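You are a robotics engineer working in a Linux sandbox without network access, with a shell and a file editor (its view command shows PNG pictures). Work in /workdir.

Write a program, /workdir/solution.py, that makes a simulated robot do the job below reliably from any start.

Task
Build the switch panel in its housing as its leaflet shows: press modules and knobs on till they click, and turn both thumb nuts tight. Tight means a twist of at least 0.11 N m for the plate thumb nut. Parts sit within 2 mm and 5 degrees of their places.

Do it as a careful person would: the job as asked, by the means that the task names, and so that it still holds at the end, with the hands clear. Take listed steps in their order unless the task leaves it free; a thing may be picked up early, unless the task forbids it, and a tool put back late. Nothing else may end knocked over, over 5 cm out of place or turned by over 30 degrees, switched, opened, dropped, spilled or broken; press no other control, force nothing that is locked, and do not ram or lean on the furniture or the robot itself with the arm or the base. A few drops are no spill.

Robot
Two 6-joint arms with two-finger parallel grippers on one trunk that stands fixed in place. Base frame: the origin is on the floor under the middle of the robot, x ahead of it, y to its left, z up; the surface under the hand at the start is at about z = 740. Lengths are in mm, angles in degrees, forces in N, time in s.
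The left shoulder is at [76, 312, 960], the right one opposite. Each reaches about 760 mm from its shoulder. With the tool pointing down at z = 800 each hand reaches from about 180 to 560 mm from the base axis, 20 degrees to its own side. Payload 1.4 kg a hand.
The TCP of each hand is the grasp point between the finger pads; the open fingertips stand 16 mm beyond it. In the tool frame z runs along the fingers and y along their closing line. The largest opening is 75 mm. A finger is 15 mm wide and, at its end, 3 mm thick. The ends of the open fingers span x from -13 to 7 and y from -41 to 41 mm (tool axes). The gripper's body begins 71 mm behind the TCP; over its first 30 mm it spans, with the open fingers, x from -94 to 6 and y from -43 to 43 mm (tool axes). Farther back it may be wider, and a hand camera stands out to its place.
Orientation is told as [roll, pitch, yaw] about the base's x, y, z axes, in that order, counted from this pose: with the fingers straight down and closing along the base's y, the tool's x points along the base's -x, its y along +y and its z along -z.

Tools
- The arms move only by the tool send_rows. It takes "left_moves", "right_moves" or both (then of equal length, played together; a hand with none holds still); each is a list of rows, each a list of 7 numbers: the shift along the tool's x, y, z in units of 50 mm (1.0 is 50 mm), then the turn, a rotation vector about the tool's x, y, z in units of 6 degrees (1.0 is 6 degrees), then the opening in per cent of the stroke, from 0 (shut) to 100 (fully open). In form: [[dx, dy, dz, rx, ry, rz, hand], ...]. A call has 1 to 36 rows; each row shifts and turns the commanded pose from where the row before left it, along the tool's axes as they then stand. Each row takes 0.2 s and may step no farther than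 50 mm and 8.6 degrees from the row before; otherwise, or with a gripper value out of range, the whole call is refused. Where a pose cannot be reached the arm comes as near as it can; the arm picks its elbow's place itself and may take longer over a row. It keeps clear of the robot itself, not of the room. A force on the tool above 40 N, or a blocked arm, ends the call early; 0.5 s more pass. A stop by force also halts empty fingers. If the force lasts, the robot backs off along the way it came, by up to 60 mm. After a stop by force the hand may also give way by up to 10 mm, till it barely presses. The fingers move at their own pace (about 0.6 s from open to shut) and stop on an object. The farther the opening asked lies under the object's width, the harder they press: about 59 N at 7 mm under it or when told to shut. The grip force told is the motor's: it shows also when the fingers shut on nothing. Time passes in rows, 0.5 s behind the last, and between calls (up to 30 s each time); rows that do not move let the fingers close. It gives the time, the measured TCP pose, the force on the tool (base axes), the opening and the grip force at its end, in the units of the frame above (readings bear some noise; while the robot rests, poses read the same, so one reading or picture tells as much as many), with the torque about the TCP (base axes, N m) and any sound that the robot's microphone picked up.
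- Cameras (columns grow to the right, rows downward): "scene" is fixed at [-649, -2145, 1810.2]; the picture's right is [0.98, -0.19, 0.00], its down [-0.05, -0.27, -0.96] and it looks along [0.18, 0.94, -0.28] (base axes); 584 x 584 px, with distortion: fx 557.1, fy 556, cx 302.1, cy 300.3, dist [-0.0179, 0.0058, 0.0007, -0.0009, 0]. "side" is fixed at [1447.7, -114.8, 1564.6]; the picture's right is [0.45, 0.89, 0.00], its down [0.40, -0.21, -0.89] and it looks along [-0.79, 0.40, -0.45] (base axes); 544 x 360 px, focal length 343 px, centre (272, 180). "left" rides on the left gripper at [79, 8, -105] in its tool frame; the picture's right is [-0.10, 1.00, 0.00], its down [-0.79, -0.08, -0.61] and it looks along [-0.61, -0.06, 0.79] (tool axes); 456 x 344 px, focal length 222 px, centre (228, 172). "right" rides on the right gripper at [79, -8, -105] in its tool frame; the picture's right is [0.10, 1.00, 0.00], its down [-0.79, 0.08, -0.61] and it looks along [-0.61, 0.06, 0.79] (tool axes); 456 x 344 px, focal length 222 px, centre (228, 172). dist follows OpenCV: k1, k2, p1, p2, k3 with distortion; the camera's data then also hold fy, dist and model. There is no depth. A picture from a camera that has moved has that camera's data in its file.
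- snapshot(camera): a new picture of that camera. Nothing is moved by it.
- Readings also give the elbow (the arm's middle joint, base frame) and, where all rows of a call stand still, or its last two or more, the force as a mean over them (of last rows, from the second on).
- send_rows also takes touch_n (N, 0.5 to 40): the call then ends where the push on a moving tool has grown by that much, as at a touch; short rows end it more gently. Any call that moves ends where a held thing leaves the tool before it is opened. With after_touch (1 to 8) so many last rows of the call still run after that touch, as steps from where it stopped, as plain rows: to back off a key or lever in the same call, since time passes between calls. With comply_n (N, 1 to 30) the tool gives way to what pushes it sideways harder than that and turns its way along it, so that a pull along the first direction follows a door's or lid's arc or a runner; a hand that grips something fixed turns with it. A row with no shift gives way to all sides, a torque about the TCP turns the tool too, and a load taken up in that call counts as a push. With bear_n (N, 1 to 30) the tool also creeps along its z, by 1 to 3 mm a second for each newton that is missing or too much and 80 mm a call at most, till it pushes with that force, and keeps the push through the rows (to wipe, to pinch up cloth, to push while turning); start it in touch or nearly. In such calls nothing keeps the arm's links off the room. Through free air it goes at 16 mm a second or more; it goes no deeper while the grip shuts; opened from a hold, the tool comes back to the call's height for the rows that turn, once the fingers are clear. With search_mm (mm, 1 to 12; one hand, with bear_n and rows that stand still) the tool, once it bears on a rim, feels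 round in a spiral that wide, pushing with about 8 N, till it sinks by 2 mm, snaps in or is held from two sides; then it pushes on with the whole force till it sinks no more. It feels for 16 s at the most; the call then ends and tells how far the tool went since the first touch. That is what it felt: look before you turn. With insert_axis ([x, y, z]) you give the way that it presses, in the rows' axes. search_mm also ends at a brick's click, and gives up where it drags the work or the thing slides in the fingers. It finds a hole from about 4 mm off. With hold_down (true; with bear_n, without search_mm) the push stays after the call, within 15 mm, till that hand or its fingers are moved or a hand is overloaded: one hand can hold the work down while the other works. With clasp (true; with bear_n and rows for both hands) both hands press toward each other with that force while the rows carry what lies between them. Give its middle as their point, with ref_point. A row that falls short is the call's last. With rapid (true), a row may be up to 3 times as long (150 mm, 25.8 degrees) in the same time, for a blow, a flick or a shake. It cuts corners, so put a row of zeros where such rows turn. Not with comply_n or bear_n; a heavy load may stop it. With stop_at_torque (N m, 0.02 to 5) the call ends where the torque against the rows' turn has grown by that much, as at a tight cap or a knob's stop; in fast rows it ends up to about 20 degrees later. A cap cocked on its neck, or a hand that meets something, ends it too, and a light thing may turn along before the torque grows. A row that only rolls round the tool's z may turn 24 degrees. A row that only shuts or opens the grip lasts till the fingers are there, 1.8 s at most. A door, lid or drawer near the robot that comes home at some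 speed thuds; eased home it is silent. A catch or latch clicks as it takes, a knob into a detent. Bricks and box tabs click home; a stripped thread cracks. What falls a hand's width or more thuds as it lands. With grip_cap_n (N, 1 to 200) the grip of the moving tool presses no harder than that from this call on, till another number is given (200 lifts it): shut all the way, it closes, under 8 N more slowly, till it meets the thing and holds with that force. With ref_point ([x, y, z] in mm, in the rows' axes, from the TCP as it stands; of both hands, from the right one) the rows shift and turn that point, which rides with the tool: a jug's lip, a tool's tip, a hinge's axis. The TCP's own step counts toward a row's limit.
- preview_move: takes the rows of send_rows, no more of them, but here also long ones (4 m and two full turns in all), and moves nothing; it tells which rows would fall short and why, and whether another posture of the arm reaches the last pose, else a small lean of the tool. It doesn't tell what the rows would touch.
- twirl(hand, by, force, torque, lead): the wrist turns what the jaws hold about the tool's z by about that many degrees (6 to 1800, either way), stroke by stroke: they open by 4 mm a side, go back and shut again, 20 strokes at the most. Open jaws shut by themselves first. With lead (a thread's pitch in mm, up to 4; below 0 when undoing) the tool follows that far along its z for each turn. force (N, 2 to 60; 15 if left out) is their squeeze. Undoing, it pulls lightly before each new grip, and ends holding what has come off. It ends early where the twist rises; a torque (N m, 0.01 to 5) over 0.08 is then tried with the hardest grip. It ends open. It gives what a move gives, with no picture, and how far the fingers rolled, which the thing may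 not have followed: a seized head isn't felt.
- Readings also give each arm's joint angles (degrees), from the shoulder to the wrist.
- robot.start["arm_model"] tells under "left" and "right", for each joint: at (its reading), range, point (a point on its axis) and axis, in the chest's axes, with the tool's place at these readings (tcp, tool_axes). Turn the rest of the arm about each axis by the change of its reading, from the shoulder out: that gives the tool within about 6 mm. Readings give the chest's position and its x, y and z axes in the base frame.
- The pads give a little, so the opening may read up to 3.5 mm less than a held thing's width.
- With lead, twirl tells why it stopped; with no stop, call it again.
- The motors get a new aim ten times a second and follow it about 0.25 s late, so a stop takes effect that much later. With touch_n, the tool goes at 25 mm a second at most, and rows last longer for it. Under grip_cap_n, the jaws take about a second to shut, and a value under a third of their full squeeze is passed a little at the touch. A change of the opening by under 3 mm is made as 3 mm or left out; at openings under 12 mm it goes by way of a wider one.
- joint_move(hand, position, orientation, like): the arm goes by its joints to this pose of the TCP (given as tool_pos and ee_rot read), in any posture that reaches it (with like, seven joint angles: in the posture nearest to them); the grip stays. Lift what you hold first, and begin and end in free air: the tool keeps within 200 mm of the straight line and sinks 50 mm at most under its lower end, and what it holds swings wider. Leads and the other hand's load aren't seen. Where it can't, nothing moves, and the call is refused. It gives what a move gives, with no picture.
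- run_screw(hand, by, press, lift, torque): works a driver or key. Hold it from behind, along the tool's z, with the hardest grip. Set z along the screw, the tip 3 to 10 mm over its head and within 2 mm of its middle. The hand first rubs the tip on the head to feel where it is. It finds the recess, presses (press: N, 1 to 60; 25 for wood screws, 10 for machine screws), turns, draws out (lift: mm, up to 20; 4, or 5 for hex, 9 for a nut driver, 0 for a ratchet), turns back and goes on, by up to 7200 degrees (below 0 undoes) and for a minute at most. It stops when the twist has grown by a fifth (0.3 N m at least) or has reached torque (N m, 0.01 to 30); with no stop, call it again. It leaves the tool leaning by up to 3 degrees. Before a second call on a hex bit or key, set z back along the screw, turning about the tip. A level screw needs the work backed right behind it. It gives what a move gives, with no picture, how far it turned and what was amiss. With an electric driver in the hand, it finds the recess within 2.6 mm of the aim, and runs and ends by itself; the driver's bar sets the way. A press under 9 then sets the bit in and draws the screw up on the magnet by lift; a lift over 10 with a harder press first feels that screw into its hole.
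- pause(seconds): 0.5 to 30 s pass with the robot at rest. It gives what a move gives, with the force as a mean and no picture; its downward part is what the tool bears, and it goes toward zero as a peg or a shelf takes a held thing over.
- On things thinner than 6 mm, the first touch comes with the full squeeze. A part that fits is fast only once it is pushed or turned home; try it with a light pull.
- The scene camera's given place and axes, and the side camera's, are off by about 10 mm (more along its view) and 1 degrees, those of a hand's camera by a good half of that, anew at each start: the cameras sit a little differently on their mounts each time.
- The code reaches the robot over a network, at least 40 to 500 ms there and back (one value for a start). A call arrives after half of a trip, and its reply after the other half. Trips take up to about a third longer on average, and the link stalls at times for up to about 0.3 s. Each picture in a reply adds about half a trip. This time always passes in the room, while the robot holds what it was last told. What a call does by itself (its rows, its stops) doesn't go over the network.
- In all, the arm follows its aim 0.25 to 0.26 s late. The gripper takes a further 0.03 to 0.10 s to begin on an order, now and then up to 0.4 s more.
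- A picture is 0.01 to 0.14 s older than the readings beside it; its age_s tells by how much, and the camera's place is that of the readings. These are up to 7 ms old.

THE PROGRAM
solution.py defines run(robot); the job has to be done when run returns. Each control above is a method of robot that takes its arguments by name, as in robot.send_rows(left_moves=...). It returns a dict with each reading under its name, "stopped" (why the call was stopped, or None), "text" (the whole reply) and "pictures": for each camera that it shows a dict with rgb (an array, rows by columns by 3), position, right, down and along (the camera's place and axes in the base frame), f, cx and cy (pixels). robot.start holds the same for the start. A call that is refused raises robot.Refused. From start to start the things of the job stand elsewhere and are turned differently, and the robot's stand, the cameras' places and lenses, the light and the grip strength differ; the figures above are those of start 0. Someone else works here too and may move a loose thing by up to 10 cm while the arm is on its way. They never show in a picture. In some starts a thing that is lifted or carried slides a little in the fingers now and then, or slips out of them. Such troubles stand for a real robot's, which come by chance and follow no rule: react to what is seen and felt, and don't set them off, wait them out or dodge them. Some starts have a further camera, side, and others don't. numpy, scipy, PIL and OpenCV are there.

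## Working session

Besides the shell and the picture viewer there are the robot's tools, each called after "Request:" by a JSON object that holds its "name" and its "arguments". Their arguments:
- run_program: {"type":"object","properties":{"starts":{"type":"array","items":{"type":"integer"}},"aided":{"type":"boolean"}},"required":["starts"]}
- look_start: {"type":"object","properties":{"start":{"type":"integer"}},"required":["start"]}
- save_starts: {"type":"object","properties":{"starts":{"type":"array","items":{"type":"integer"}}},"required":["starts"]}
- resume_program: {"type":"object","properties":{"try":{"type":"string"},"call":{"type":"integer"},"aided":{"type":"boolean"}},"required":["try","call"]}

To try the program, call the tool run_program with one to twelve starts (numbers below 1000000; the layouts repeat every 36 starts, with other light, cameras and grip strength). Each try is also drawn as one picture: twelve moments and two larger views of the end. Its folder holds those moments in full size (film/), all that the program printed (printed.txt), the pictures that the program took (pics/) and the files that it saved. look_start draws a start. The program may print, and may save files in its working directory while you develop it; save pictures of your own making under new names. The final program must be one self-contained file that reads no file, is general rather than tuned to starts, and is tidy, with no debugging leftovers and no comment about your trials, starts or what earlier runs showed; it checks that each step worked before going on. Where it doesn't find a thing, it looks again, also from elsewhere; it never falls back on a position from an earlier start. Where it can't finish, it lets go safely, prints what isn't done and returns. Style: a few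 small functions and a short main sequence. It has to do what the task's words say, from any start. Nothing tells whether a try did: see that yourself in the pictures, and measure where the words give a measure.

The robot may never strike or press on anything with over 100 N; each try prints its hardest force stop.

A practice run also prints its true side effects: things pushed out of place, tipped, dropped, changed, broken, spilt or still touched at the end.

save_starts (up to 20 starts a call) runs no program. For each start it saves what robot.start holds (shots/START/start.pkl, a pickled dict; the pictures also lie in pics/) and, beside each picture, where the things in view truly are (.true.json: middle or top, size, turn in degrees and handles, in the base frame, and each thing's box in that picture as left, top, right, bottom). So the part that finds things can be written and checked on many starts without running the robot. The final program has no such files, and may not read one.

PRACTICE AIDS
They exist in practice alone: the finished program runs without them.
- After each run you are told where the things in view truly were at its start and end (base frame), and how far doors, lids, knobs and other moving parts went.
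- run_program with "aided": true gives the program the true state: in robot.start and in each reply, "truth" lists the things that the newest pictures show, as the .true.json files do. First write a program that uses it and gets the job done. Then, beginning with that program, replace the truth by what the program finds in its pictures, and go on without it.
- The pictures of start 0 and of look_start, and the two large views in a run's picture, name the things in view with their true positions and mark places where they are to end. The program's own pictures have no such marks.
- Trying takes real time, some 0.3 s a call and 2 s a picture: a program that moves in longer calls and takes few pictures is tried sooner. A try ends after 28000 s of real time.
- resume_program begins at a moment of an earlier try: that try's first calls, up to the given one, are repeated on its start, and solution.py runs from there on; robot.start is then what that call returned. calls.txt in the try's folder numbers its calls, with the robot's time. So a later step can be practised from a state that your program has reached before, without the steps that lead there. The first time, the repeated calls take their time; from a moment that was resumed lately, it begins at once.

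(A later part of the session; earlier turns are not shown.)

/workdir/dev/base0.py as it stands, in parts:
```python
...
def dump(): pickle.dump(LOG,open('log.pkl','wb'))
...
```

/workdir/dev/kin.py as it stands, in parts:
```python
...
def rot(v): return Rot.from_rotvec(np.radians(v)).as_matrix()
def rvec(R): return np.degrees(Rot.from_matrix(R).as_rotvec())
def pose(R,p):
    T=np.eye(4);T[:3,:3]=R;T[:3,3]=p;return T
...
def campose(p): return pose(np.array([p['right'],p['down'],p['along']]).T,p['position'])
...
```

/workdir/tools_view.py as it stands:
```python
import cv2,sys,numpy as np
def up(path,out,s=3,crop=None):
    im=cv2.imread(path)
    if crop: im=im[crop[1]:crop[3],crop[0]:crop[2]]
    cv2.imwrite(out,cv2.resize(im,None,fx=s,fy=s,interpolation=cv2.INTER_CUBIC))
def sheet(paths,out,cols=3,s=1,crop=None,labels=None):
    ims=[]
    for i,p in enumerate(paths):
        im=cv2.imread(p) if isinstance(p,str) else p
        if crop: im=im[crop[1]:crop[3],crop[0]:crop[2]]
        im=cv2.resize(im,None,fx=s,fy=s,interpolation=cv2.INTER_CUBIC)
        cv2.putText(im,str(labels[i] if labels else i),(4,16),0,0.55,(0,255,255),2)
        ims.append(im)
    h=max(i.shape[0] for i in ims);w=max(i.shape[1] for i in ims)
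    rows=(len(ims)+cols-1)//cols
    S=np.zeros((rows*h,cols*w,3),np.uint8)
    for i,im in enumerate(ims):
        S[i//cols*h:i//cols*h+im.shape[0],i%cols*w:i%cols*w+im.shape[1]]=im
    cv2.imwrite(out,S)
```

Request:
{"name": "run_program", "arguments": {"starts": [0], "aided": true}}

```text
start 0: the program ran to its end; ended at 115 s after 92 calls; force stops 0; side effects: none; picture: runs/007_start0/film.png
truly, at the start (base frame, mm): brass cover plate middle [590.0, -185.0, 760.0], turned -90.0 degrees; black dimmer module middle [630.0, 231.0, 764.0], turned -81.0 degrees; white switch module middle [404.0, 245.0, 760.0], turned -94.0 degrees; blue dimmer module middle [402.0, 132.0, 764.0], turned -121.0 degrees; red switch module middle [545.0, 242.0, 760.0], turned -122.0 degrees; yellow dimmer module middle [505.0, 175.0, 764.0], turned -99.0 degrees; green switch module middle [471.0, 237.0, 760.0], turned -83.0 degrees; plate thumb nut middle [415.0, -9.0, 755.0], turned -91.0 degrees; plate thumb nut middle [425.0, -58.0, 755.0], turned -94.0 degrees; black dimmer knob middle [425.0, -110.0, 756.0], turned -90.0 degrees; blue dimmer knob middle [425.0, -162.0, 756.0], turned -90.0 degrees; yellow dimmer knob middle [425.0, -214.0, 756.0], turned -90.0 degrees; water pipe leaflet middle [420.0, 696.0, 873.0], turned 180.0 degrees
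truly, at the end (base frame, mm): brass cover plate middle [590.0, -185.0, 760.0], turned -90.0 degrees; black dimmer module middle [630.0, 231.0, 764.0], turned -81.0 degrees; white switch module middle [406.0, 292.0, 760.0], turned -61.0 degrees; blue dimmer module middle [402.0, 132.0, 764.0], turned -121.0 degrees; red switch module middle [545.0, 242.0, 760.0], turned -122.0 degrees; yellow dimmer module middle [505.0, 175.0, 764.0], turned -99.0 degrees; green switch module middle [471.0, 237.0, 760.0], turned -83.0 degrees; plate thumb nut middle [415.0, -10.0, 755.0], turned -90.0 degrees; plate thumb nut middle [425.0, -58.0, 755.0], turned -94.0 degrees; black dimmer knob middle [425.0, -110.0, 756.0], turned -90.0 degrees; blue dimmer knob middle [425.0, -162.0, 756.0], turned -90.0 degrees; yellow dimmer knob middle [425.0, -214.0, 756.0], turned -90.0 degrees; switch panel leaflet middle [795.0, -42.0, 873.0], turned -88.0 degrees
4, -1.6, -2.5] None []
left t 60.9 cmd [400. 250. 810.] err [ 0.5 -3.1  1.5] [-0.6  -0.49 -1.91] F [-7.4, 0.4, 0.7] None []
left t 65.0 cmd [400. 245. 800.] err [3.2 0.3 0.8] [ 0.49 -0.26  1.8 ] F [1.1, -1.4, -0.1] None []
left t 67.4 cmd [505. 175. 820.] err [6.4 0.2 8.1] [-1.27 -2.2  -1.93] F [-8.3, 2.8, 0.1] None []
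left t 69.4 cmd [630. 231. 810.] err [-6.4  0.3  7.4] [-0.18  0.58 -1.16] F [-12.6, 1.3, 1.3] None []
left t 71.9 cmd [600. 231. 830.] err [ 2.  -0.6  8.3] [ 0.09 -1.31  1.35] F [-14.9, 0.2, -1.0] None []
left t 73.3 cmd [545. 242. 815.] err [-10.7  -2.6 -12.9] [-0.45  3.44  0.46] F [7.4, -1.6, -2.3] None []
left t 75.6 cmd [400. 200. 900.] err [ 6.1 -2.6 -5.6] [-1.   -0.19 -1.5 ] F [7.0, -0.6, 0.7] None []
right t 77.5 cmd [ 400. -200.  900.] err [ 4.9 -1.4  4.7] [ 0.21 -1.9   0.8 ] F [-8.4, -2.1, -0.9] None []
right t 79.0 cmd [ 500. -185.  860.] err [2.5 4.6 5.5] [ 0.8  -0.9  -0.02] F [-10.6, -2.6, -1.4] None []
right t 80.7 cmd [ 560. -185.  830.] err [-4.6  3.   9.7] [ 0.46  0.69 -0.5 ] F [2.2, 1.6, 2.2] None []
right t 83.3 cmd [ 560. -185.  810.] err [-0.4 -0.2  3.7] [-0.52 -0.15 -0.71] F [-0.9, 0.2, 1.1] None []
right t 85.8 cmd [ 540. -185.  830.] err [2.4 3.2 7.5] [ 1.29 -1.   -1.58] F [-13.9, -3.8, 0.0] None []
right t 91.2 cmd [ 540. -150.  830.] err [ 0.2  0.3 -3.5] [0.37 0.6  1.67] F [-5.3, -2.3, -1.6] None []
right t 93.7 cmd [ 425. -160.  800.] err [  0.8  -3.  -10.5] [-1.48  1.22 -1.88] F [9.5, 2.6, -2.9] None []
right t 95.8 cmd [ 425. -110.  790.] err [ -9.7  -2.  -10.1] [-0.41  3.36 -0.68] F [6.5, 2.4, -2.0] None []
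right t 97.8 cmd [425. -35. 790.] err [12.8  5.   5.3] [ 1.42 -3.53  0.7 ] F [-9.2, -6.8, 0.6] None []
right t 99.7 cmd [415. -35. 785.] err [-11.2  -7.4 -12.6] [-1.72  3.97 -0.81] F [5.7, 4.1, -1.8] None []
right t 101.6 cmd [520. -40. 870.] err [13.2  8.7 13.8] [ 2.1  -4.54 -0.3 ] F [-7.3, -4.2, 0.6] None []
right t 103.3 cmd [560. -10. 850.] err [-1.7  1.   9.7] [0.31 0.44 0.93] F [3.9, 1.9, 2.5] None []
right t 105.1 cmd [560. -50. 830.] err [-1.4 -0.7 -7.7] [-0.83  1.   -1.2 ] F [11.8, 6.6, -0.2] None []
right t 107.7 cmd [ 400. -100.  900.] err [ 6.6  3.3 -8.2] [0.6  0.01 1.4 ] F [9.5, 4.4, 0.9] None []
right t 109.3 cmd [420. -90. 920.] err [-6.1 -0.8 -7.6] [-0.29  3.3   0.66] F [7.4, 4.1, 1.2] None []
left t 113.3 cmd [420. 110. 930.] err [-1.   1.3 -2. ] [1.14 0.62 1.61] F [-4.5, -1.2, -1.7] None []
left t 115.0 cmd [440.  30. 890.] err [-5.8  7.5 -2.9] [ 1.45  0.65 -0.31] F [-8.4, 2.7, -0.5] None []
```

```bash
cd /workdir; grep -i unreach runs/007_start0/printed.txt; python3 -c "
from tools_view import *
import pickle
L=pickle.load(open('runs/007_start0/log.pkl','rb'))
ims=[cv2.rotate(r['pictures'][h]['rgb'][:,:,::-1].copy(),cv2.ROTATE_180) for h,T,r in L if r['pictures']]
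print(len(ims))
sheet(ims[8:24],'v/c.png',4,1,labels=range(8,24))
sheet(ims[24:],'v/d.png',4,1,labels=range(24,50))
"
```

```text
40
```

View /workdir/v/c.png

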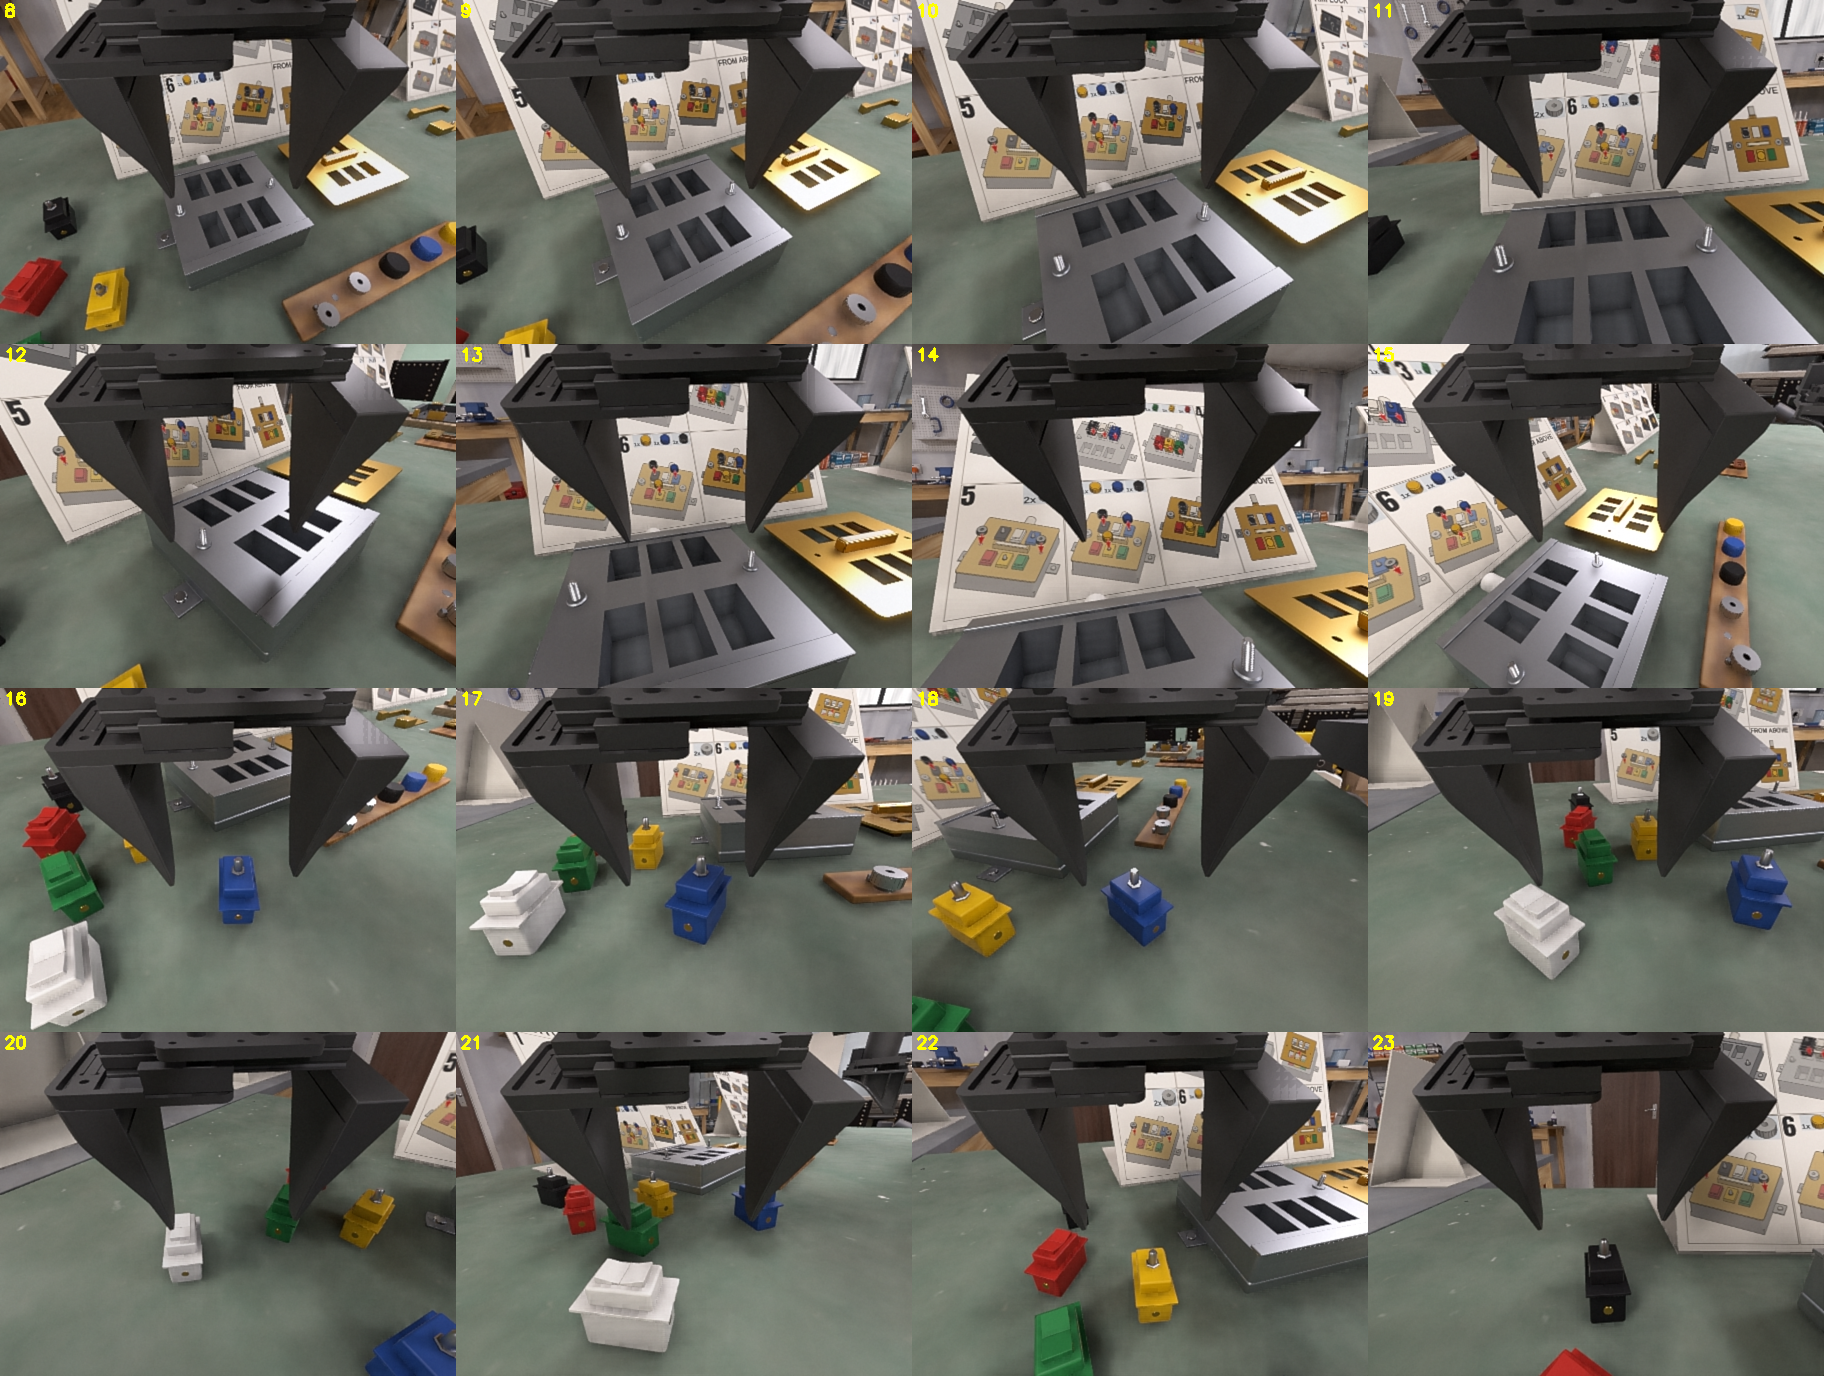

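View /workdir/v/d.png

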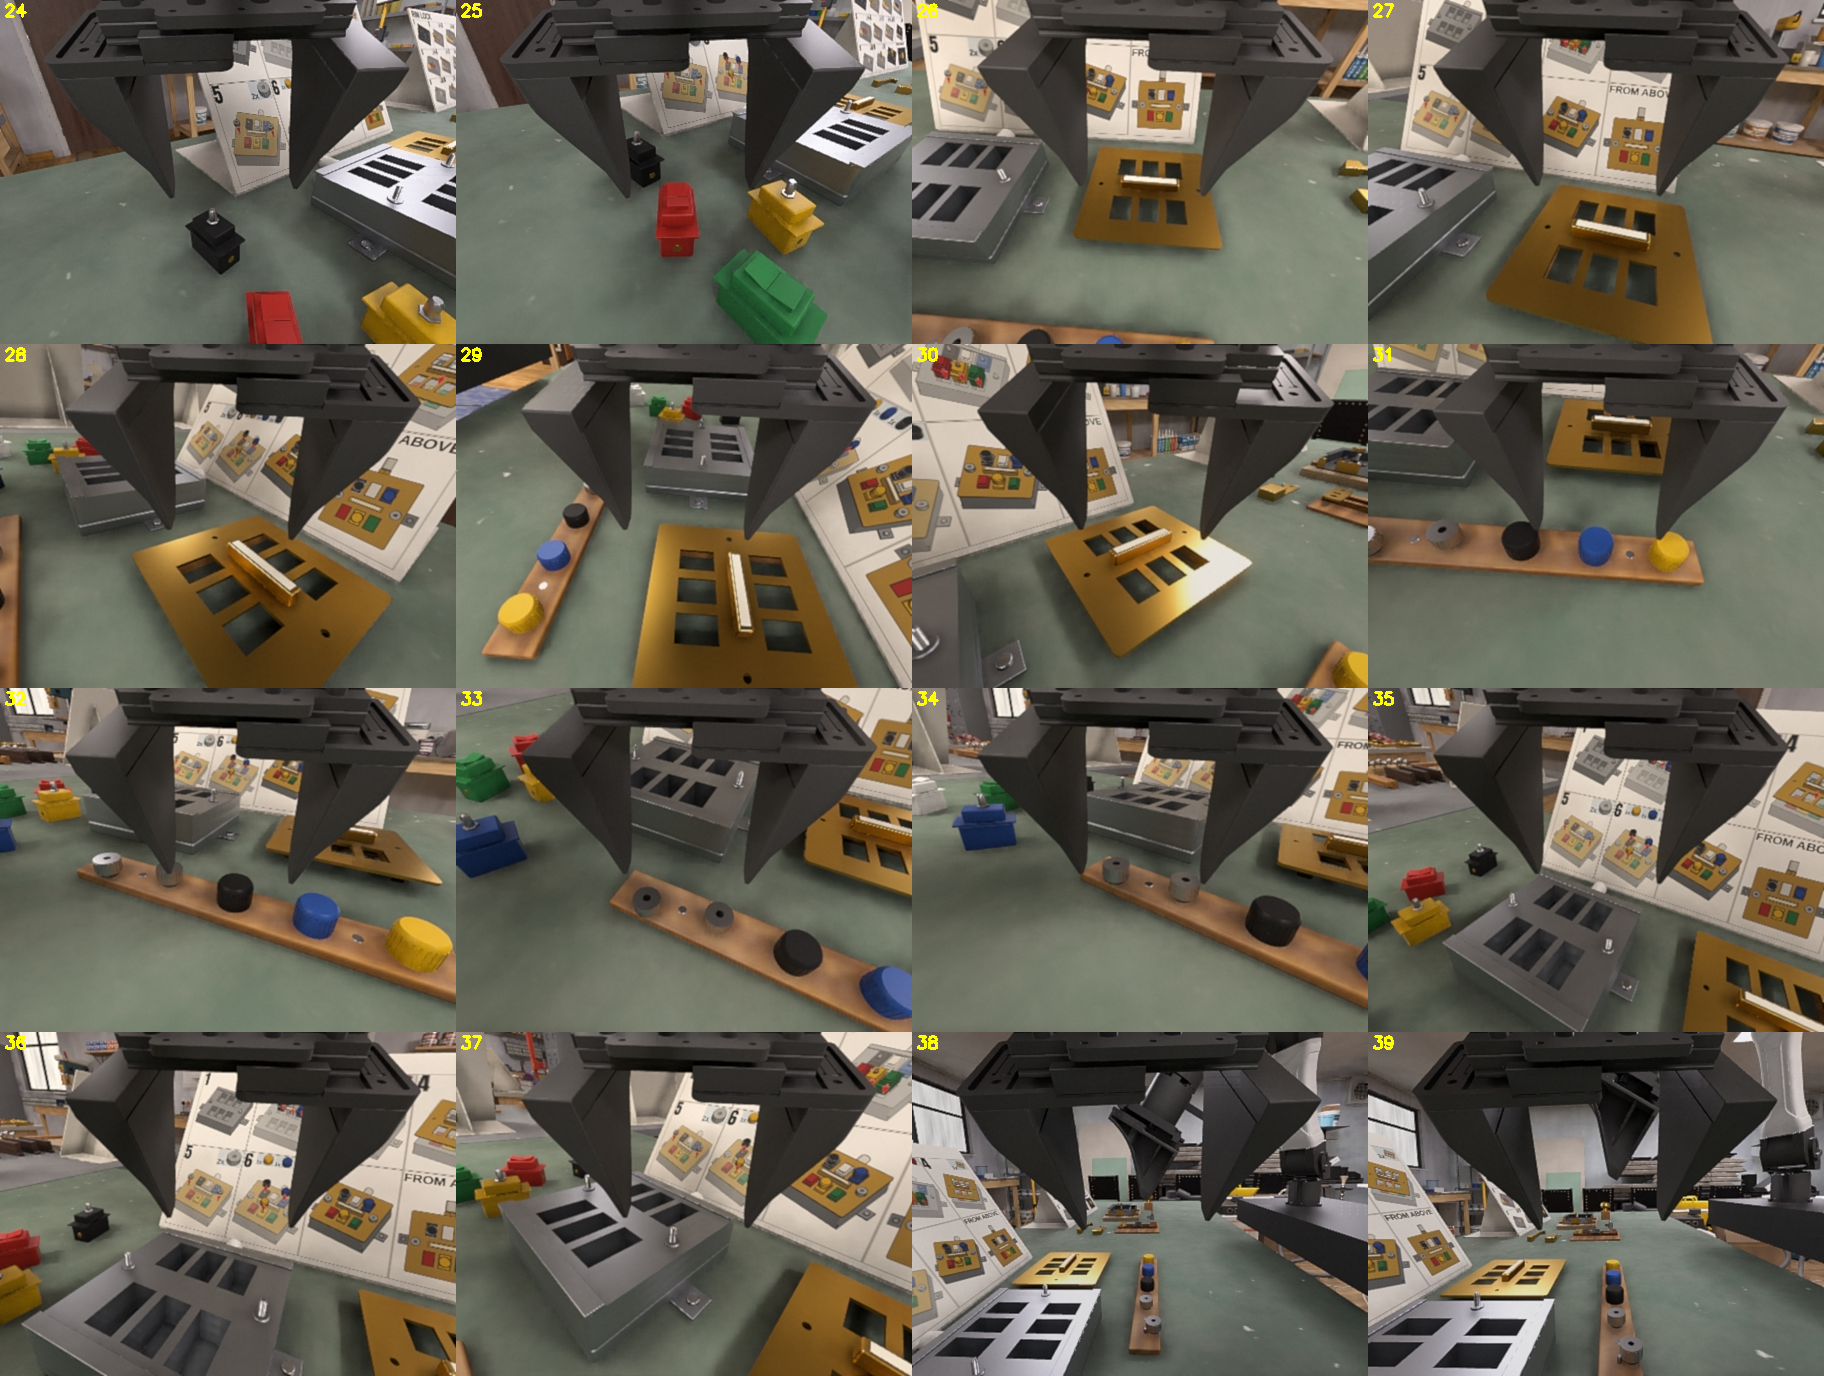

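```bash
cd /workdir/dev; cat > fitdev.py <<'E'
from kin import *
import cv2,pickle
from scipy.optimize import least_squares
np.set_printoptions(precision=2,suppress=True,linewidth=190)
inv=np.linalg.inv
def load(run):
    L=pickle.load(open(f'../runs/{run}/log.pkl','rb'));out=[];last={}
    for h,T,r in L:
        if 'time' in r: last=r
        if r['pictures']: out.append(dict(h=h,pic=r['pictures'][h],read=last,truth=r.get('truth'),cmd=T))
    return out
def tf(T,X): return X@T[:3,:3].T+T[:3,3]
def proj(X): return X[:,:2]/X[:,2:]*222.4+[228,172]
def delta(v): return pose(rot(v[3:]),v[:3])
def seg(a,b,pol=0,n=None,m=0.15):
    a=np.array(a,float);b=np.array(b,float);n=n or 5
    t=np.linspace(m,1-m,n)[:,None];d=(b-a)/np.linalg.norm(b-a)
    return np.c_[a+(b-a)*t,np.tile(d,(n,1)),np.full(n,pol)]
def rect(cx,cy,l,w,z,pol,n=5):
    c=[(cx+l/2,cy+w/2,z),(cx-l/2,cy+w/2,z),(cx-l/2,cy-w/2,z),(cx+l/2,cy-w/2,z)]
    return np.vstack([seg(c[i],c[(i+1)%4],pol,n) for i in range(4)])
def circ(cx,cy,r,z,pol,n=12):
    a=np.arange(n)*2*np.pi/n
    return np.c_[cx+r*np.cos(a),cy+r*np.sin(a),np.full(n,z),-np.sin(a),np.cos(a),0*a,np.full(n,pol)]
def pn(T,E):
    u=proj(tf(T,E[:,:3]));t=proj(tf(T,E[:,:3]+0.1*E[:,3:6]))-u
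    t/=np.linalg.norm(t,axis=1)[:,None]+1e-12
    return u,np.c_[-t[:,1],t[:,0]],t
def match(img,u,n,t,pol,R):
    s=np.arange(-R-1,R+1.01,0.5)
    prof=0
    for k in(-1,0,1):
        g=(u+k*t)[:,None]+s[None,:,None]*n[:,None]
        prof=prof+cv2.remap(img,np.float32(g[...,0]),np.float32(g[...,1]),cv2.INTER_CUBIC,borderMode=cv2.BORDER_REPLICATE)/3
    g=prof[:,2:]-prof[:,:-2];s=s[1:-1]
    sc=np.where(pol[:,None]==0,np.linalg.norm(g,axis=2)/1.73,g.mean(2)*pol[:,None])
    i=np.argmax((sc*np.exp(-0.5*(s/R)**2))[:,1:-1],1)+1;k=np.arange(len(i))
    for _ in range(2):
        i=np.clip(i+(sc[k,i+1]>sc[k,i])*1-(sc[k,i-1]>sc[k,i])*1,1,len(s)-2)
    a,b,c=sc[k,i-1],sc[k,i],sc[k,i+1]
    d=s[i]+0.5*np.clip(0.5*(a-c)/np.minimum(a-2*b+c,-1e-6),-1,1)
    ok=(b>2.5)&(b>=a)&(b>=c)&(u[:,0]>3)&(u[:,0]<452)&(u[:,1]>3)&(u[:,1]<340)
    return u+d[:,None]*n,ok,b
def draw(img,T,E,s=3,col=(0,255,255),out=None):
    if out is None: out=cv2.resize(img[:,:,::-1].copy(),None,fx=s,fy=s,interpolation=cv2.INTER_CUBIC)
    for p in proj(tf(T,E[:,:3])):
        if np.abs(p).max()<2000: cv2.circle(out,tuple(np.int32(((p+0.5)*s-0.5)*16)),12,col,-1,16,4)
    return out
def fit(img,T,model,radii=(8,5,3,2,2),mask=None,prior=1e-3):
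    I=np.float32(img)
    for R in radii:
        E=model(T);u,n,t=pn(T,E);m,ok,b=match(I,u,n,t,E[:,6],R)
        if mask is not None: ok&=~mask[np.clip(u[:,1],0,343).astype(int),np.clip(u[:,0],0,455).astype(int)]
        f=lambda v:np.r_[((proj(tf(T@delta(v),E[ok,:3]))-m[ok])*n[ok]).sum(1),prior*v]
        r=least_squares(f,np.zeros(6),loss='cauchy',f_scale=R/5);T=T@delta(r.x)
    return T,np.median(np.abs(r.fun)),(np.abs(r.fun[:-6])<0.7).sum()
def bundle(imgs,Ts,model,p0,masks,its=4,R=2,free=None):
    p=np.array(p0,float);Ts=list(Ts);N=len(Ts);npar=len(p)
    from scipy.sparse import lil_matrix
    for it in range(its):
        M=[]
        for i in range(N):
            E=model(Ts[i],p);u,n,t=pn(Ts[i],E);m,ok,b=match(np.float32(imgs[i]),u,n,t,E[:,6],R)
            ok&=~masks[i][np.clip(u[:,1],0,343).astype(int),np.clip(u[:,0],0,455).astype(int)]
            if E.shape[1]>7: ok&=E[:,7]>0
            M.append((m,n,ok))
        def f(v):
            return np.concatenate([((proj(tf(Ts[i]@delta(v[npar+6*i:npar+6*i+6]),model(Ts[i],p+v[:npar])[ok,:3]))-m[ok])*n[ok]).sum(1) for i,(m,n,ok) in enumerate(M)]+[v*0.01])
        sz=[ok.sum() for m,n,ok in M];S=lil_matrix((sum(sz)+npar+6*N,npar+6*N));o=0
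        for i,z in enumerate(sz): S[o:o+z,:npar]=1;S[o:o+z,npar+6*i:npar+6*i+6]=1;o+=z
        for i in range(npar+6*N): S[o+i,i]=1
        v=np.zeros(npar+6*N)
        from scipy.optimize._numdiff import approx_derivative
        J=approx_derivative(f,v,'2-point',abs_step=1e-3,sparsity=S).toarray();r0=f(v)
        for _ in range(8):
            r=r0+J@v;w=1/(1+(r/0.4)**2);v=-np.linalg.solve(J.T@(J*w[:,None]),J.T@(w*r0))
        p+=v[:npar];Ts=[Ts[i]@delta(v[npar+6*i:npar+6*i+6]) for i in range(N)]
        print(p,np.median(np.abs(f(v*0)[:o])),np.median(np.abs(r[:o])))
    return p,Ts
def fingermask(D,h):
    A=np.array([d['pic']['rgb'] for d in D if d['h']==h and d['read'][h+'_grip_width']>70],float)
    hi=np.percentile(A.max(3),60,axis=0);sat=np.percentile(A.max(3)-A.min(3),85,axis=0)
    m=cv2.morphologyEx(np.uint8(sat<12),cv2.MORPH_OPEN,np.ones((3,3)))
    m[:140]=0
    return cv2.dilate(m,np.ones((7,7)))>0
E
cat > an3.py <<'E'
from fitdev import *
import sys;sys.path.insert(0,'..');from tools_view import sheet
D=load('007_start0')
masks={h:fingermask(D,h) for h in('left','right')}
def slots(p): return np.vstack([rect(x*p[0]+0,y*p[1],p[2],p[3],0,1) for x in(-1,1) for y in(-1,0,1)])
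def rectify(d,z,c,half=130,s=2):
    g=np.mgrid[-half:half:1/s,-half:half:1/s][::-1]
    X=np.c_[c[0]-g[1].ravel(),c[1]-g[0].ravel(),np.full(g[0].size,z)]
    u=proj(tf(inv(campose(d['pic'])),X)).reshape(*g[0].shape,2)
    return cv2.remap(d['pic']['rgb'][:,:,::-1].copy(),np.float32(u[...,0]),np.float32(u[...,1]),cv2.INTER_LINEAR)
if __name__=='__main__':
    ims=[rectify(D[i],778,(590,10),110) for i in (8,9,10,13,15,35,37,29)]
    sheet(ims,'../v/a.png',4)
    cv2.imwrite('../v/b.png',np.hstack([masks['left'],masks['right']]).astype(np.uint8)*255)
E
python3 an3.py
```

```text
(no output)
```

View /workdir/v/a.png

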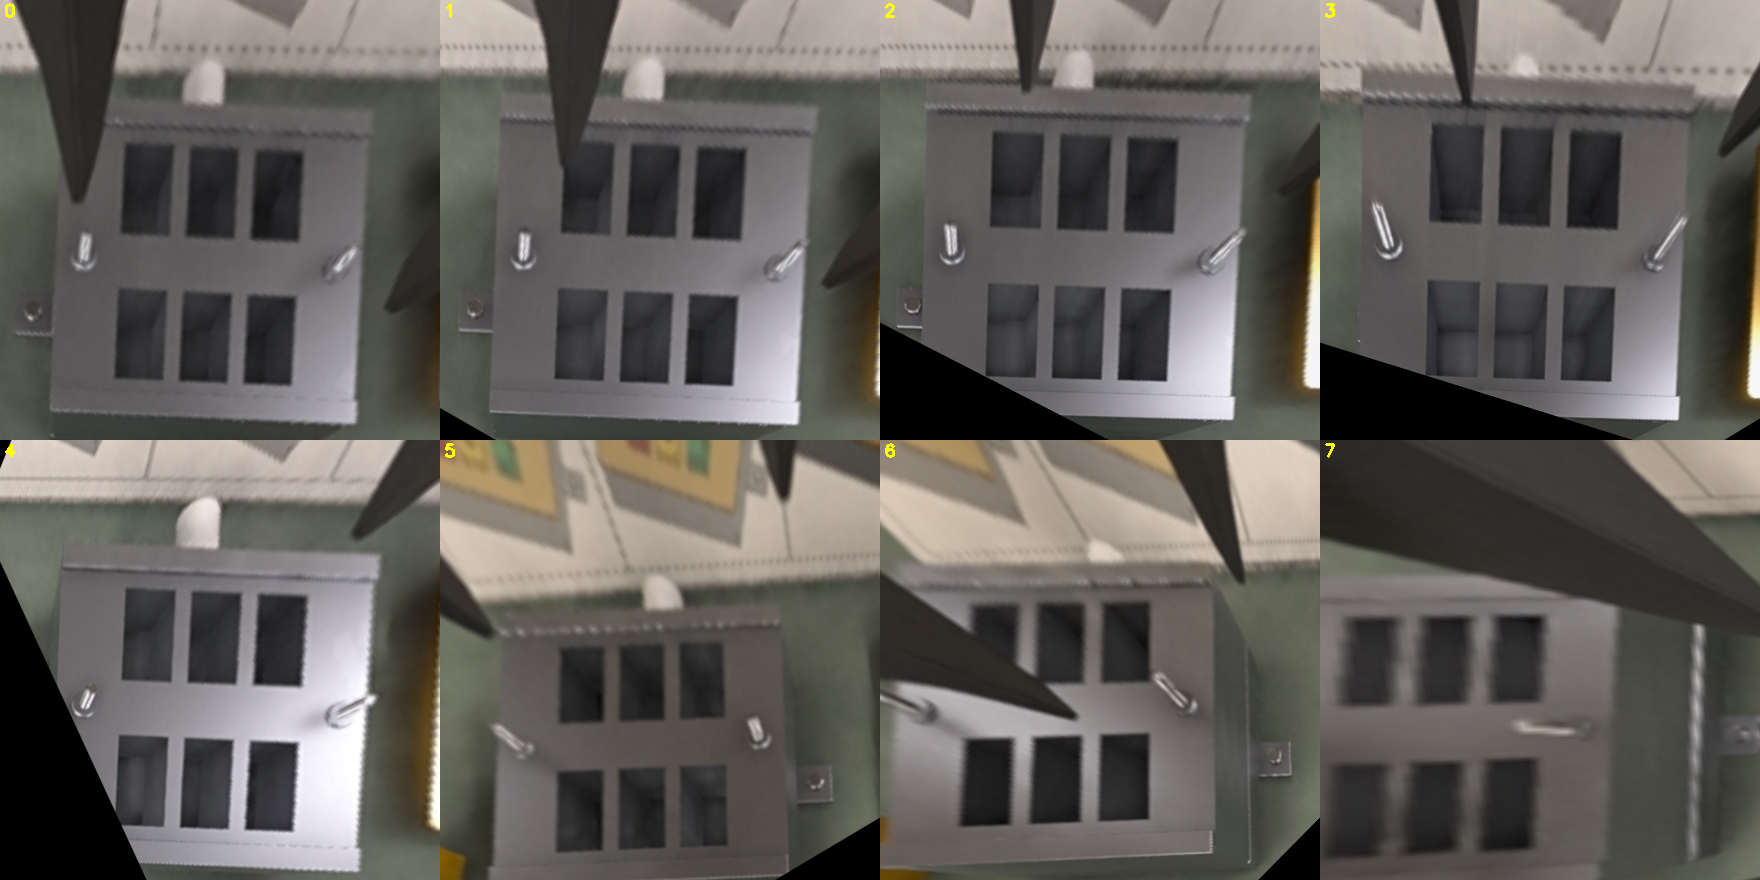

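```bash
cd /workdir/dev; cat > an4.py <<'E'
from an3 import *
def guess(d,z,c,E,mask,pol=1):
    # brute force over x,y,yaw,z using signed gradients
    g=cv2.GaussianBlur(np.log(np.float32(d['pic']['rgb']).mean(2)+10),(0,0),1.5)
    gx=cv2.Sobel(g,5,1,0)*~mask;gy=cv2.Sobel(g,5,0,1)*~mask
    C=inv(campose(d['pic']));best=[]
    for yaw in range(-6,7,3):
      for dz in range(-16,17,4):
        for dx in range(-45,46,3):
            for dy in range(-24,25,3):
                T=C@pose(rot([0,0,yaw]),[c[0]+dx,c[1]+dy,z+dz]);u,n,t=pn(T,E)
                ok=(u[:,0]>0)&(u[:,0]<455)&(u[:,1]>0)&(u[:,1]<343);i=np.int32(u[ok]+.5)
                s=((gx[i[:,1],i[:,0]]*n[ok,0]+gy[i[:,1],i[:,0]]*n[ok,1])*E[ok,6])
                best.append((np.clip(s,-.5,.5).sum(),T))
    return max(best,key=lambda b:b[0])[1]
def hm(T,p): return np.vstack([rect(x*p[0],y*31,p[1],p[2],0,1) for x in(-1,1) for y in(-1,0,1)])
def pm(T,p): return np.vstack([rect(x*p[0],y*p[3],p[1],p[2],0,1,4) for x in(-1,1) for y in(-1,0,1)]+[rect(0,0,p[4],150,0,0,12)])
if __name__=='__main__':
    idx=[8,9,10,11,13,15,35,36,37];Ts=[];ims=[]
    p=[35,44,24]
    for i in idx:
        d=D[i];E=hm(0,p)[::2];T=guess(d,778,(565,10),E,masks[d['h']])
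        T,r,n=fit(d['pic']['rgb'],T,lambda T:hm(T,p),mask=masks[d['h']]);Ts.append(T);print(i,r,n)
    p,Ts=bundle([D[i]['pic']['rgb'] for i in idx],Ts,hm,p,[masks[D[i]['h']] for i in idx])
    pickle.dump((idx,Ts),open('h7.pkl','wb'))
    for i,T in zip(idx,Ts):
        W=campose(D[i]['pic'])@T;print(i,W[:3,3],rvec(W[:3,:3]))
        ims.append(cv2.rotate(draw(D[i]['pic']['rgb'],T,hm(T,p),2),cv2.ROTATE_180)[250:])
    idx=[26,27,28,29,30];Ts=[];p=[35,36,22,31,150]
    for i in idx:
        d=D[i];E=pm(0,p)[:96:2];T=guess(d,755,(570,-180),E,masks[d['h']])
        T,r,n=fit(d['pic']['rgb'],T,lambda T:pm(T,p),mask=masks[d['h']]);Ts.append(T);print(i,r,n)
    p,Ts=bundle([D[i]['pic']['rgb'] for i in idx],Ts,pm,p,[masks[D[i]['h']] for i in idx],6,3)
    pickle.dump((idx,Ts),open('p7.pkl','wb'))
    for i,T in zip(idx,Ts):
        W=campose(D[i]['pic'])@T;print(i,W[:3,3],rvec(W[:3,:3]))
        ims.append(cv2.rotate(draw(D[i]['pic']['rgb'],T,pm(T,p),2),cv2.ROTATE_180)[250:])
    sheet([ims[k] for k in(2,6,10,11,12,13)],'../v/a.png',2)
E
time python3 an4.py
```

```text
8 0.14353858519466303 118
9 0.18396172367079888 111
10 0.24226058427191183 108
11 0.13558603509912842 88
13 0.2006548148451017 112
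15 0.22989246905265864 106
35 0.1499884654443045 112
36 0.19571476333480312 104
37 0.21518360104401318 99
[34.03 42.38 23.38] 0.09358774602718908 0.0955515230989712
[34.03 42.38 23.39] 0.087661456246386 0.08766711761989154
[34.03 42.38 23.39] 0.08712495208123622 0.08712454573520433
[34.03 42.38 23.39] 0.08603107476279732 0.0860299944568469
8 [559.85  19.38 787.52] [ 0.33 -1.17 -2.36]
9 [560.21  19.32 787.67] [ 0.26 -1.38 -2.3 ]
10 [562.16  23.71 788.41] [ 0.51 -1.55 -1.58]
11 [560.56  21.09 789.63] [ 0.78 -1.22 -1.57]
13 [560.2   20.9  788.54] [ 0.65 -1.41 -1.62]
15 [559.6   20.58 787.77] [ 0.2  -1.53 -2.21]
35 [550.79  21.81 773.67] [0.35 4.68 2.64]
36 [560.33  23.38 779.71] [0.37 3.37 2.96]
37 [561.59  24.71 782.23] [1.24 2.93 2.79]
26 0.20957368147049493 94
27 0.22676563170608566 86
28 0.14979141788156813 102
29 0.18233353805376218 96
30 0.1965512247523287 106
[ 34.3   33.07  21.99  30.99 151.28] 0.1702488589593836 0.17042059006491853
[ 34.28  33.06  21.97  30.99 151.23] 0.16092587105379597 0.16460655138116814
[ 34.27  33.06  21.97  31.   151.12] 0.1530647865181996 0.1529548083272273
[ 34.27  33.06  21.96  31.   151.11] 0.15715835272806644 0.15716705876540812
[ 34.27  33.06  21.97  31.   151.12] 0.1575370479655041 0.15754437370946062
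[ 34.27  33.06  21.97  31.   151.12] 0.1578904275462324 0.15788476244775995
26 [ 587.7  -184.74  749.01] [2.74 4.08 1.99]
27 [ 591.11 -188.76  750.67] [1.81 3.55 2.7 ]
28 [ 594.16 -185.15  752.4 ] [2.28 2.55 2.75]
29 [ 589.75 -177.71  749.6 ] [3.13 3.   2.25]
30 [ 586.73 -187.56  748.16] [1.77 4.78 1.82]
real	0m26.359s
user	0m26.055s
sys	0m0.264s
```

View /workdir/v/a.png

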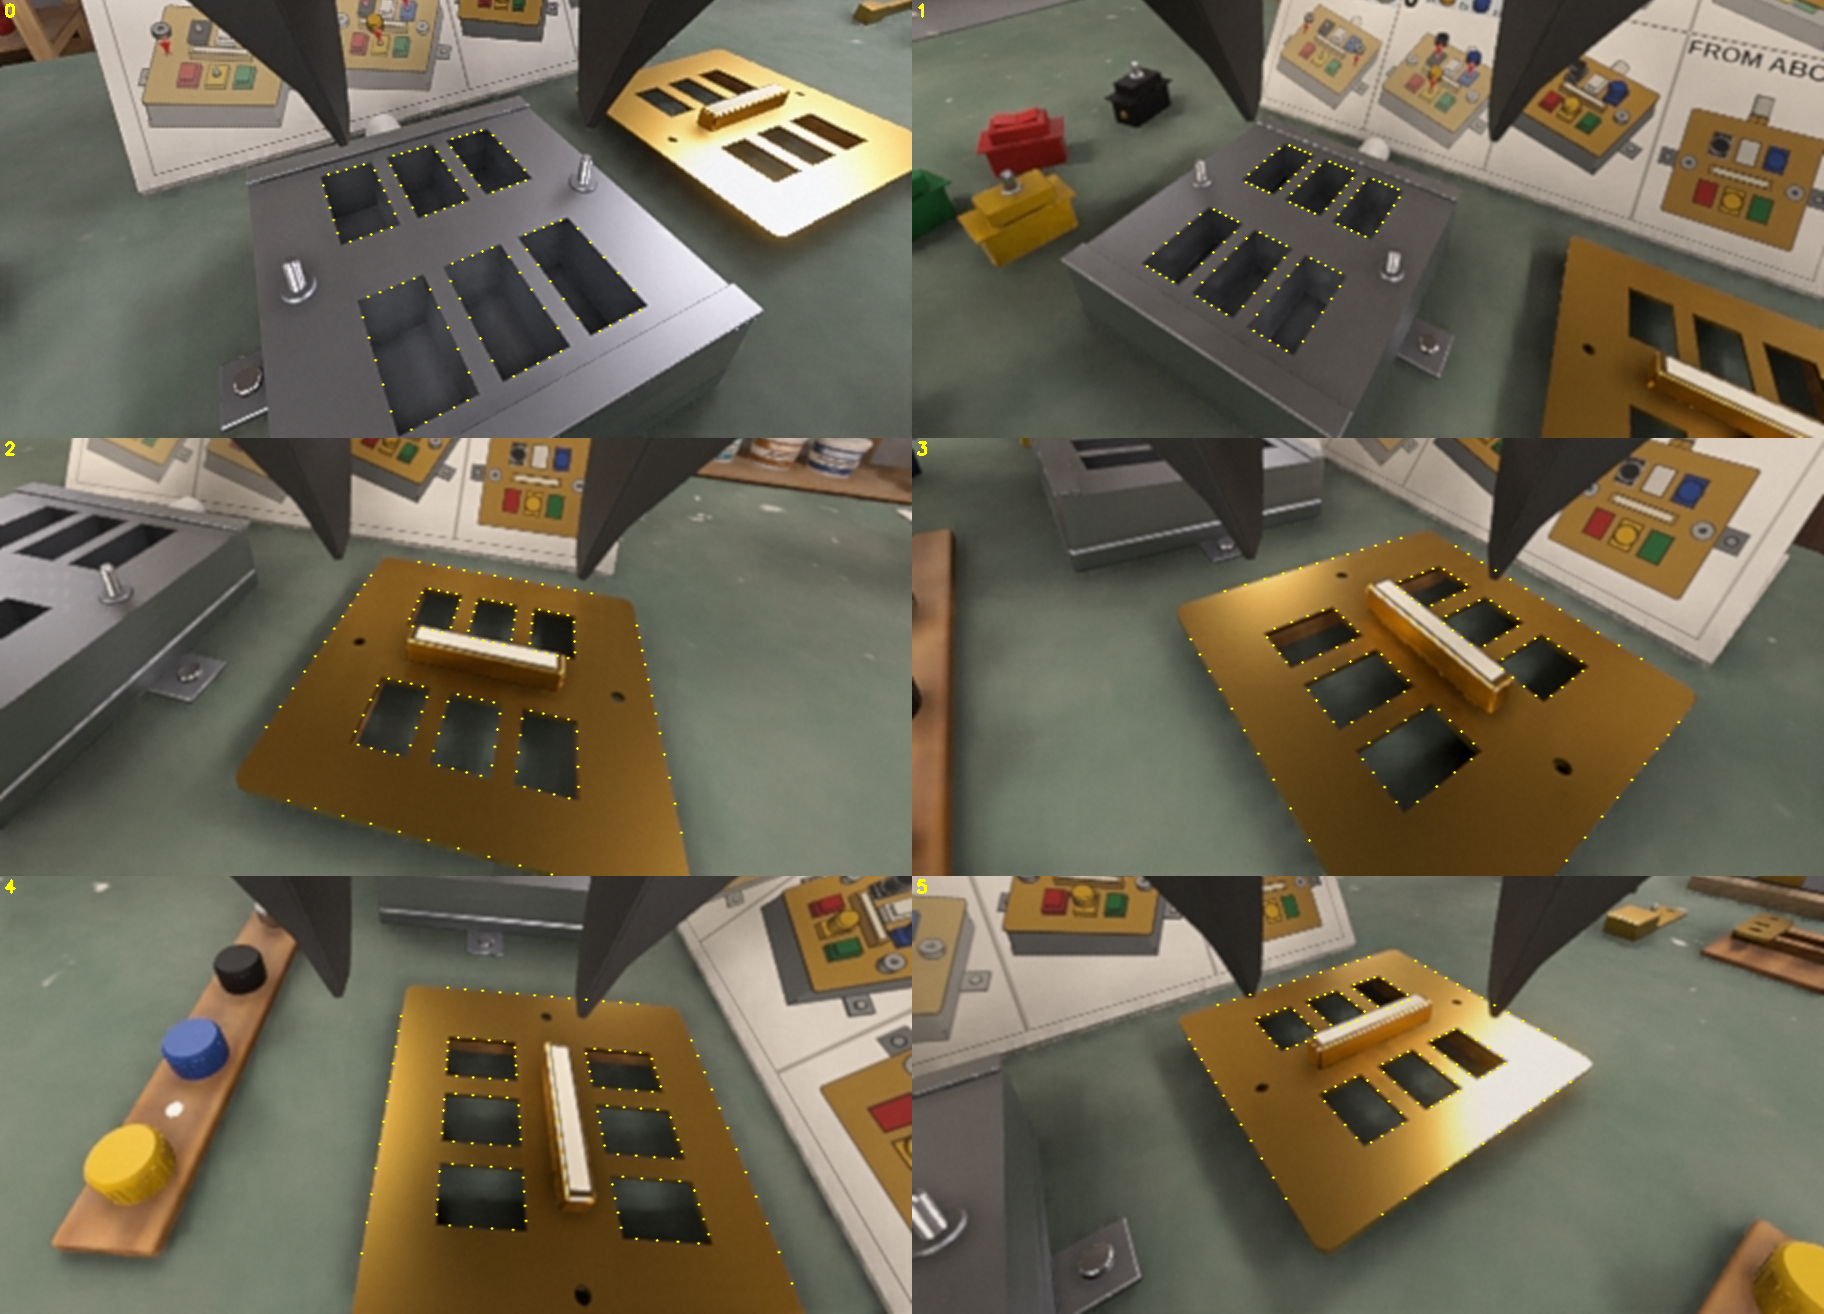

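```bash
cd /workdir/dev; cat > an5.py <<'E'
from an3 import *
def plane(img,T,o,ex,ey,w,h,s=8,grid=5):
    # picture of a plane (object frame); ex right, ey up
    a,b=np.meshgrid((np.arange(w*s)+.5)/s-w/2,h/2-(np.arange(h*s)+.5)/s)
    X=np.array(o)+a.reshape(-1,1)*np.array(ex)+b.reshape(-1,1)*np.array(ey)
    u=proj(tf(T,X)).reshape(*a.shape,2)
    im=cv2.remap(img[:,:,::-1].copy(),np.float32(u[...,0]),np.float32(u[...,1]),cv2.INTER_CUBIC)
    for x in np.arange(-(w//2//grid)*grid,w/2,grid):
        for y in np.arange(-(h//2//grid)*grid,h/2,grid):
            cv2.circle(im,(int((x+w/2)*s),int((h/2-y)*s)),1 if x or y else 3,(255,255,0) if x and y else (0,0,255),-1)
    return im
def facing(img,T,o,w,h,s=8,grid=5):
    c=inv(T)[:3,3]-o;ex=np.array([-c[1],c[0],0]);ex/=np.linalg.norm(ex)
    return plane(img,T,o,ex,[0,0,1],w,h,s,grid)
if __name__=='__main__':
    idx,Ts=pickle.load(open('h7.pkl','rb'));H=dict(zip(idx,Ts))
    idx,Ts=pickle.load(open('p7.pkl','rb'));Pl=dict(zip(idx,Ts))
    I=lambda i:D[i]['pic']['rgb']
    ims=[facing(I(i),H[i],np.array([0,y,10.]),24,32,12) for i,y in[(13,61),(13,-61),(11,61),(11,-61),(37,-61),(36,-61)]]
    top=np.hstack(ims)
    ims=[plane(I(27),Pl[27],[-4.5,0,5],[0,-1,0],[0,0,1],96,24,9),plane(I(26),Pl[26],[-4.5,0,5],[0,-1,0],[0,0,1],96,24,9)]
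    mid=np.hstack(ims)
    ims=[plane(I(29),Pl[29],[0,0,13],[0,-1,0],[1,0,0],96,24,9),plane(I(28),Pl[28],[0,0,13],[0,-1,0],[1,0,0],96,24,9)]
    low=np.hstack(ims)
    ims=[plane(I(i),Pl[i],[0,y,0],[0,-1,0],[1,0,0],24,24,12) for i,y in[(27,61),(27,-61),(28,61),(28,-61),(29,-61),(30,61)]]
    l2=np.hstack(ims)
    l3=np.hstack([plane(I(37),H[37],[0,-75,-15],[1,0,0],[0,0,1],172,70,5),plane(I(15),H[15],[0,0,0],[1,0,0],[0,1,0],172,70,5)]);l3=cv2.resize(l3,(1728,350))
    cv2.imwrite('../v/a.png',np.vstack([top,mid,low,l2,l3]))
E
python3 an5.py
```

```text
(no output)
```

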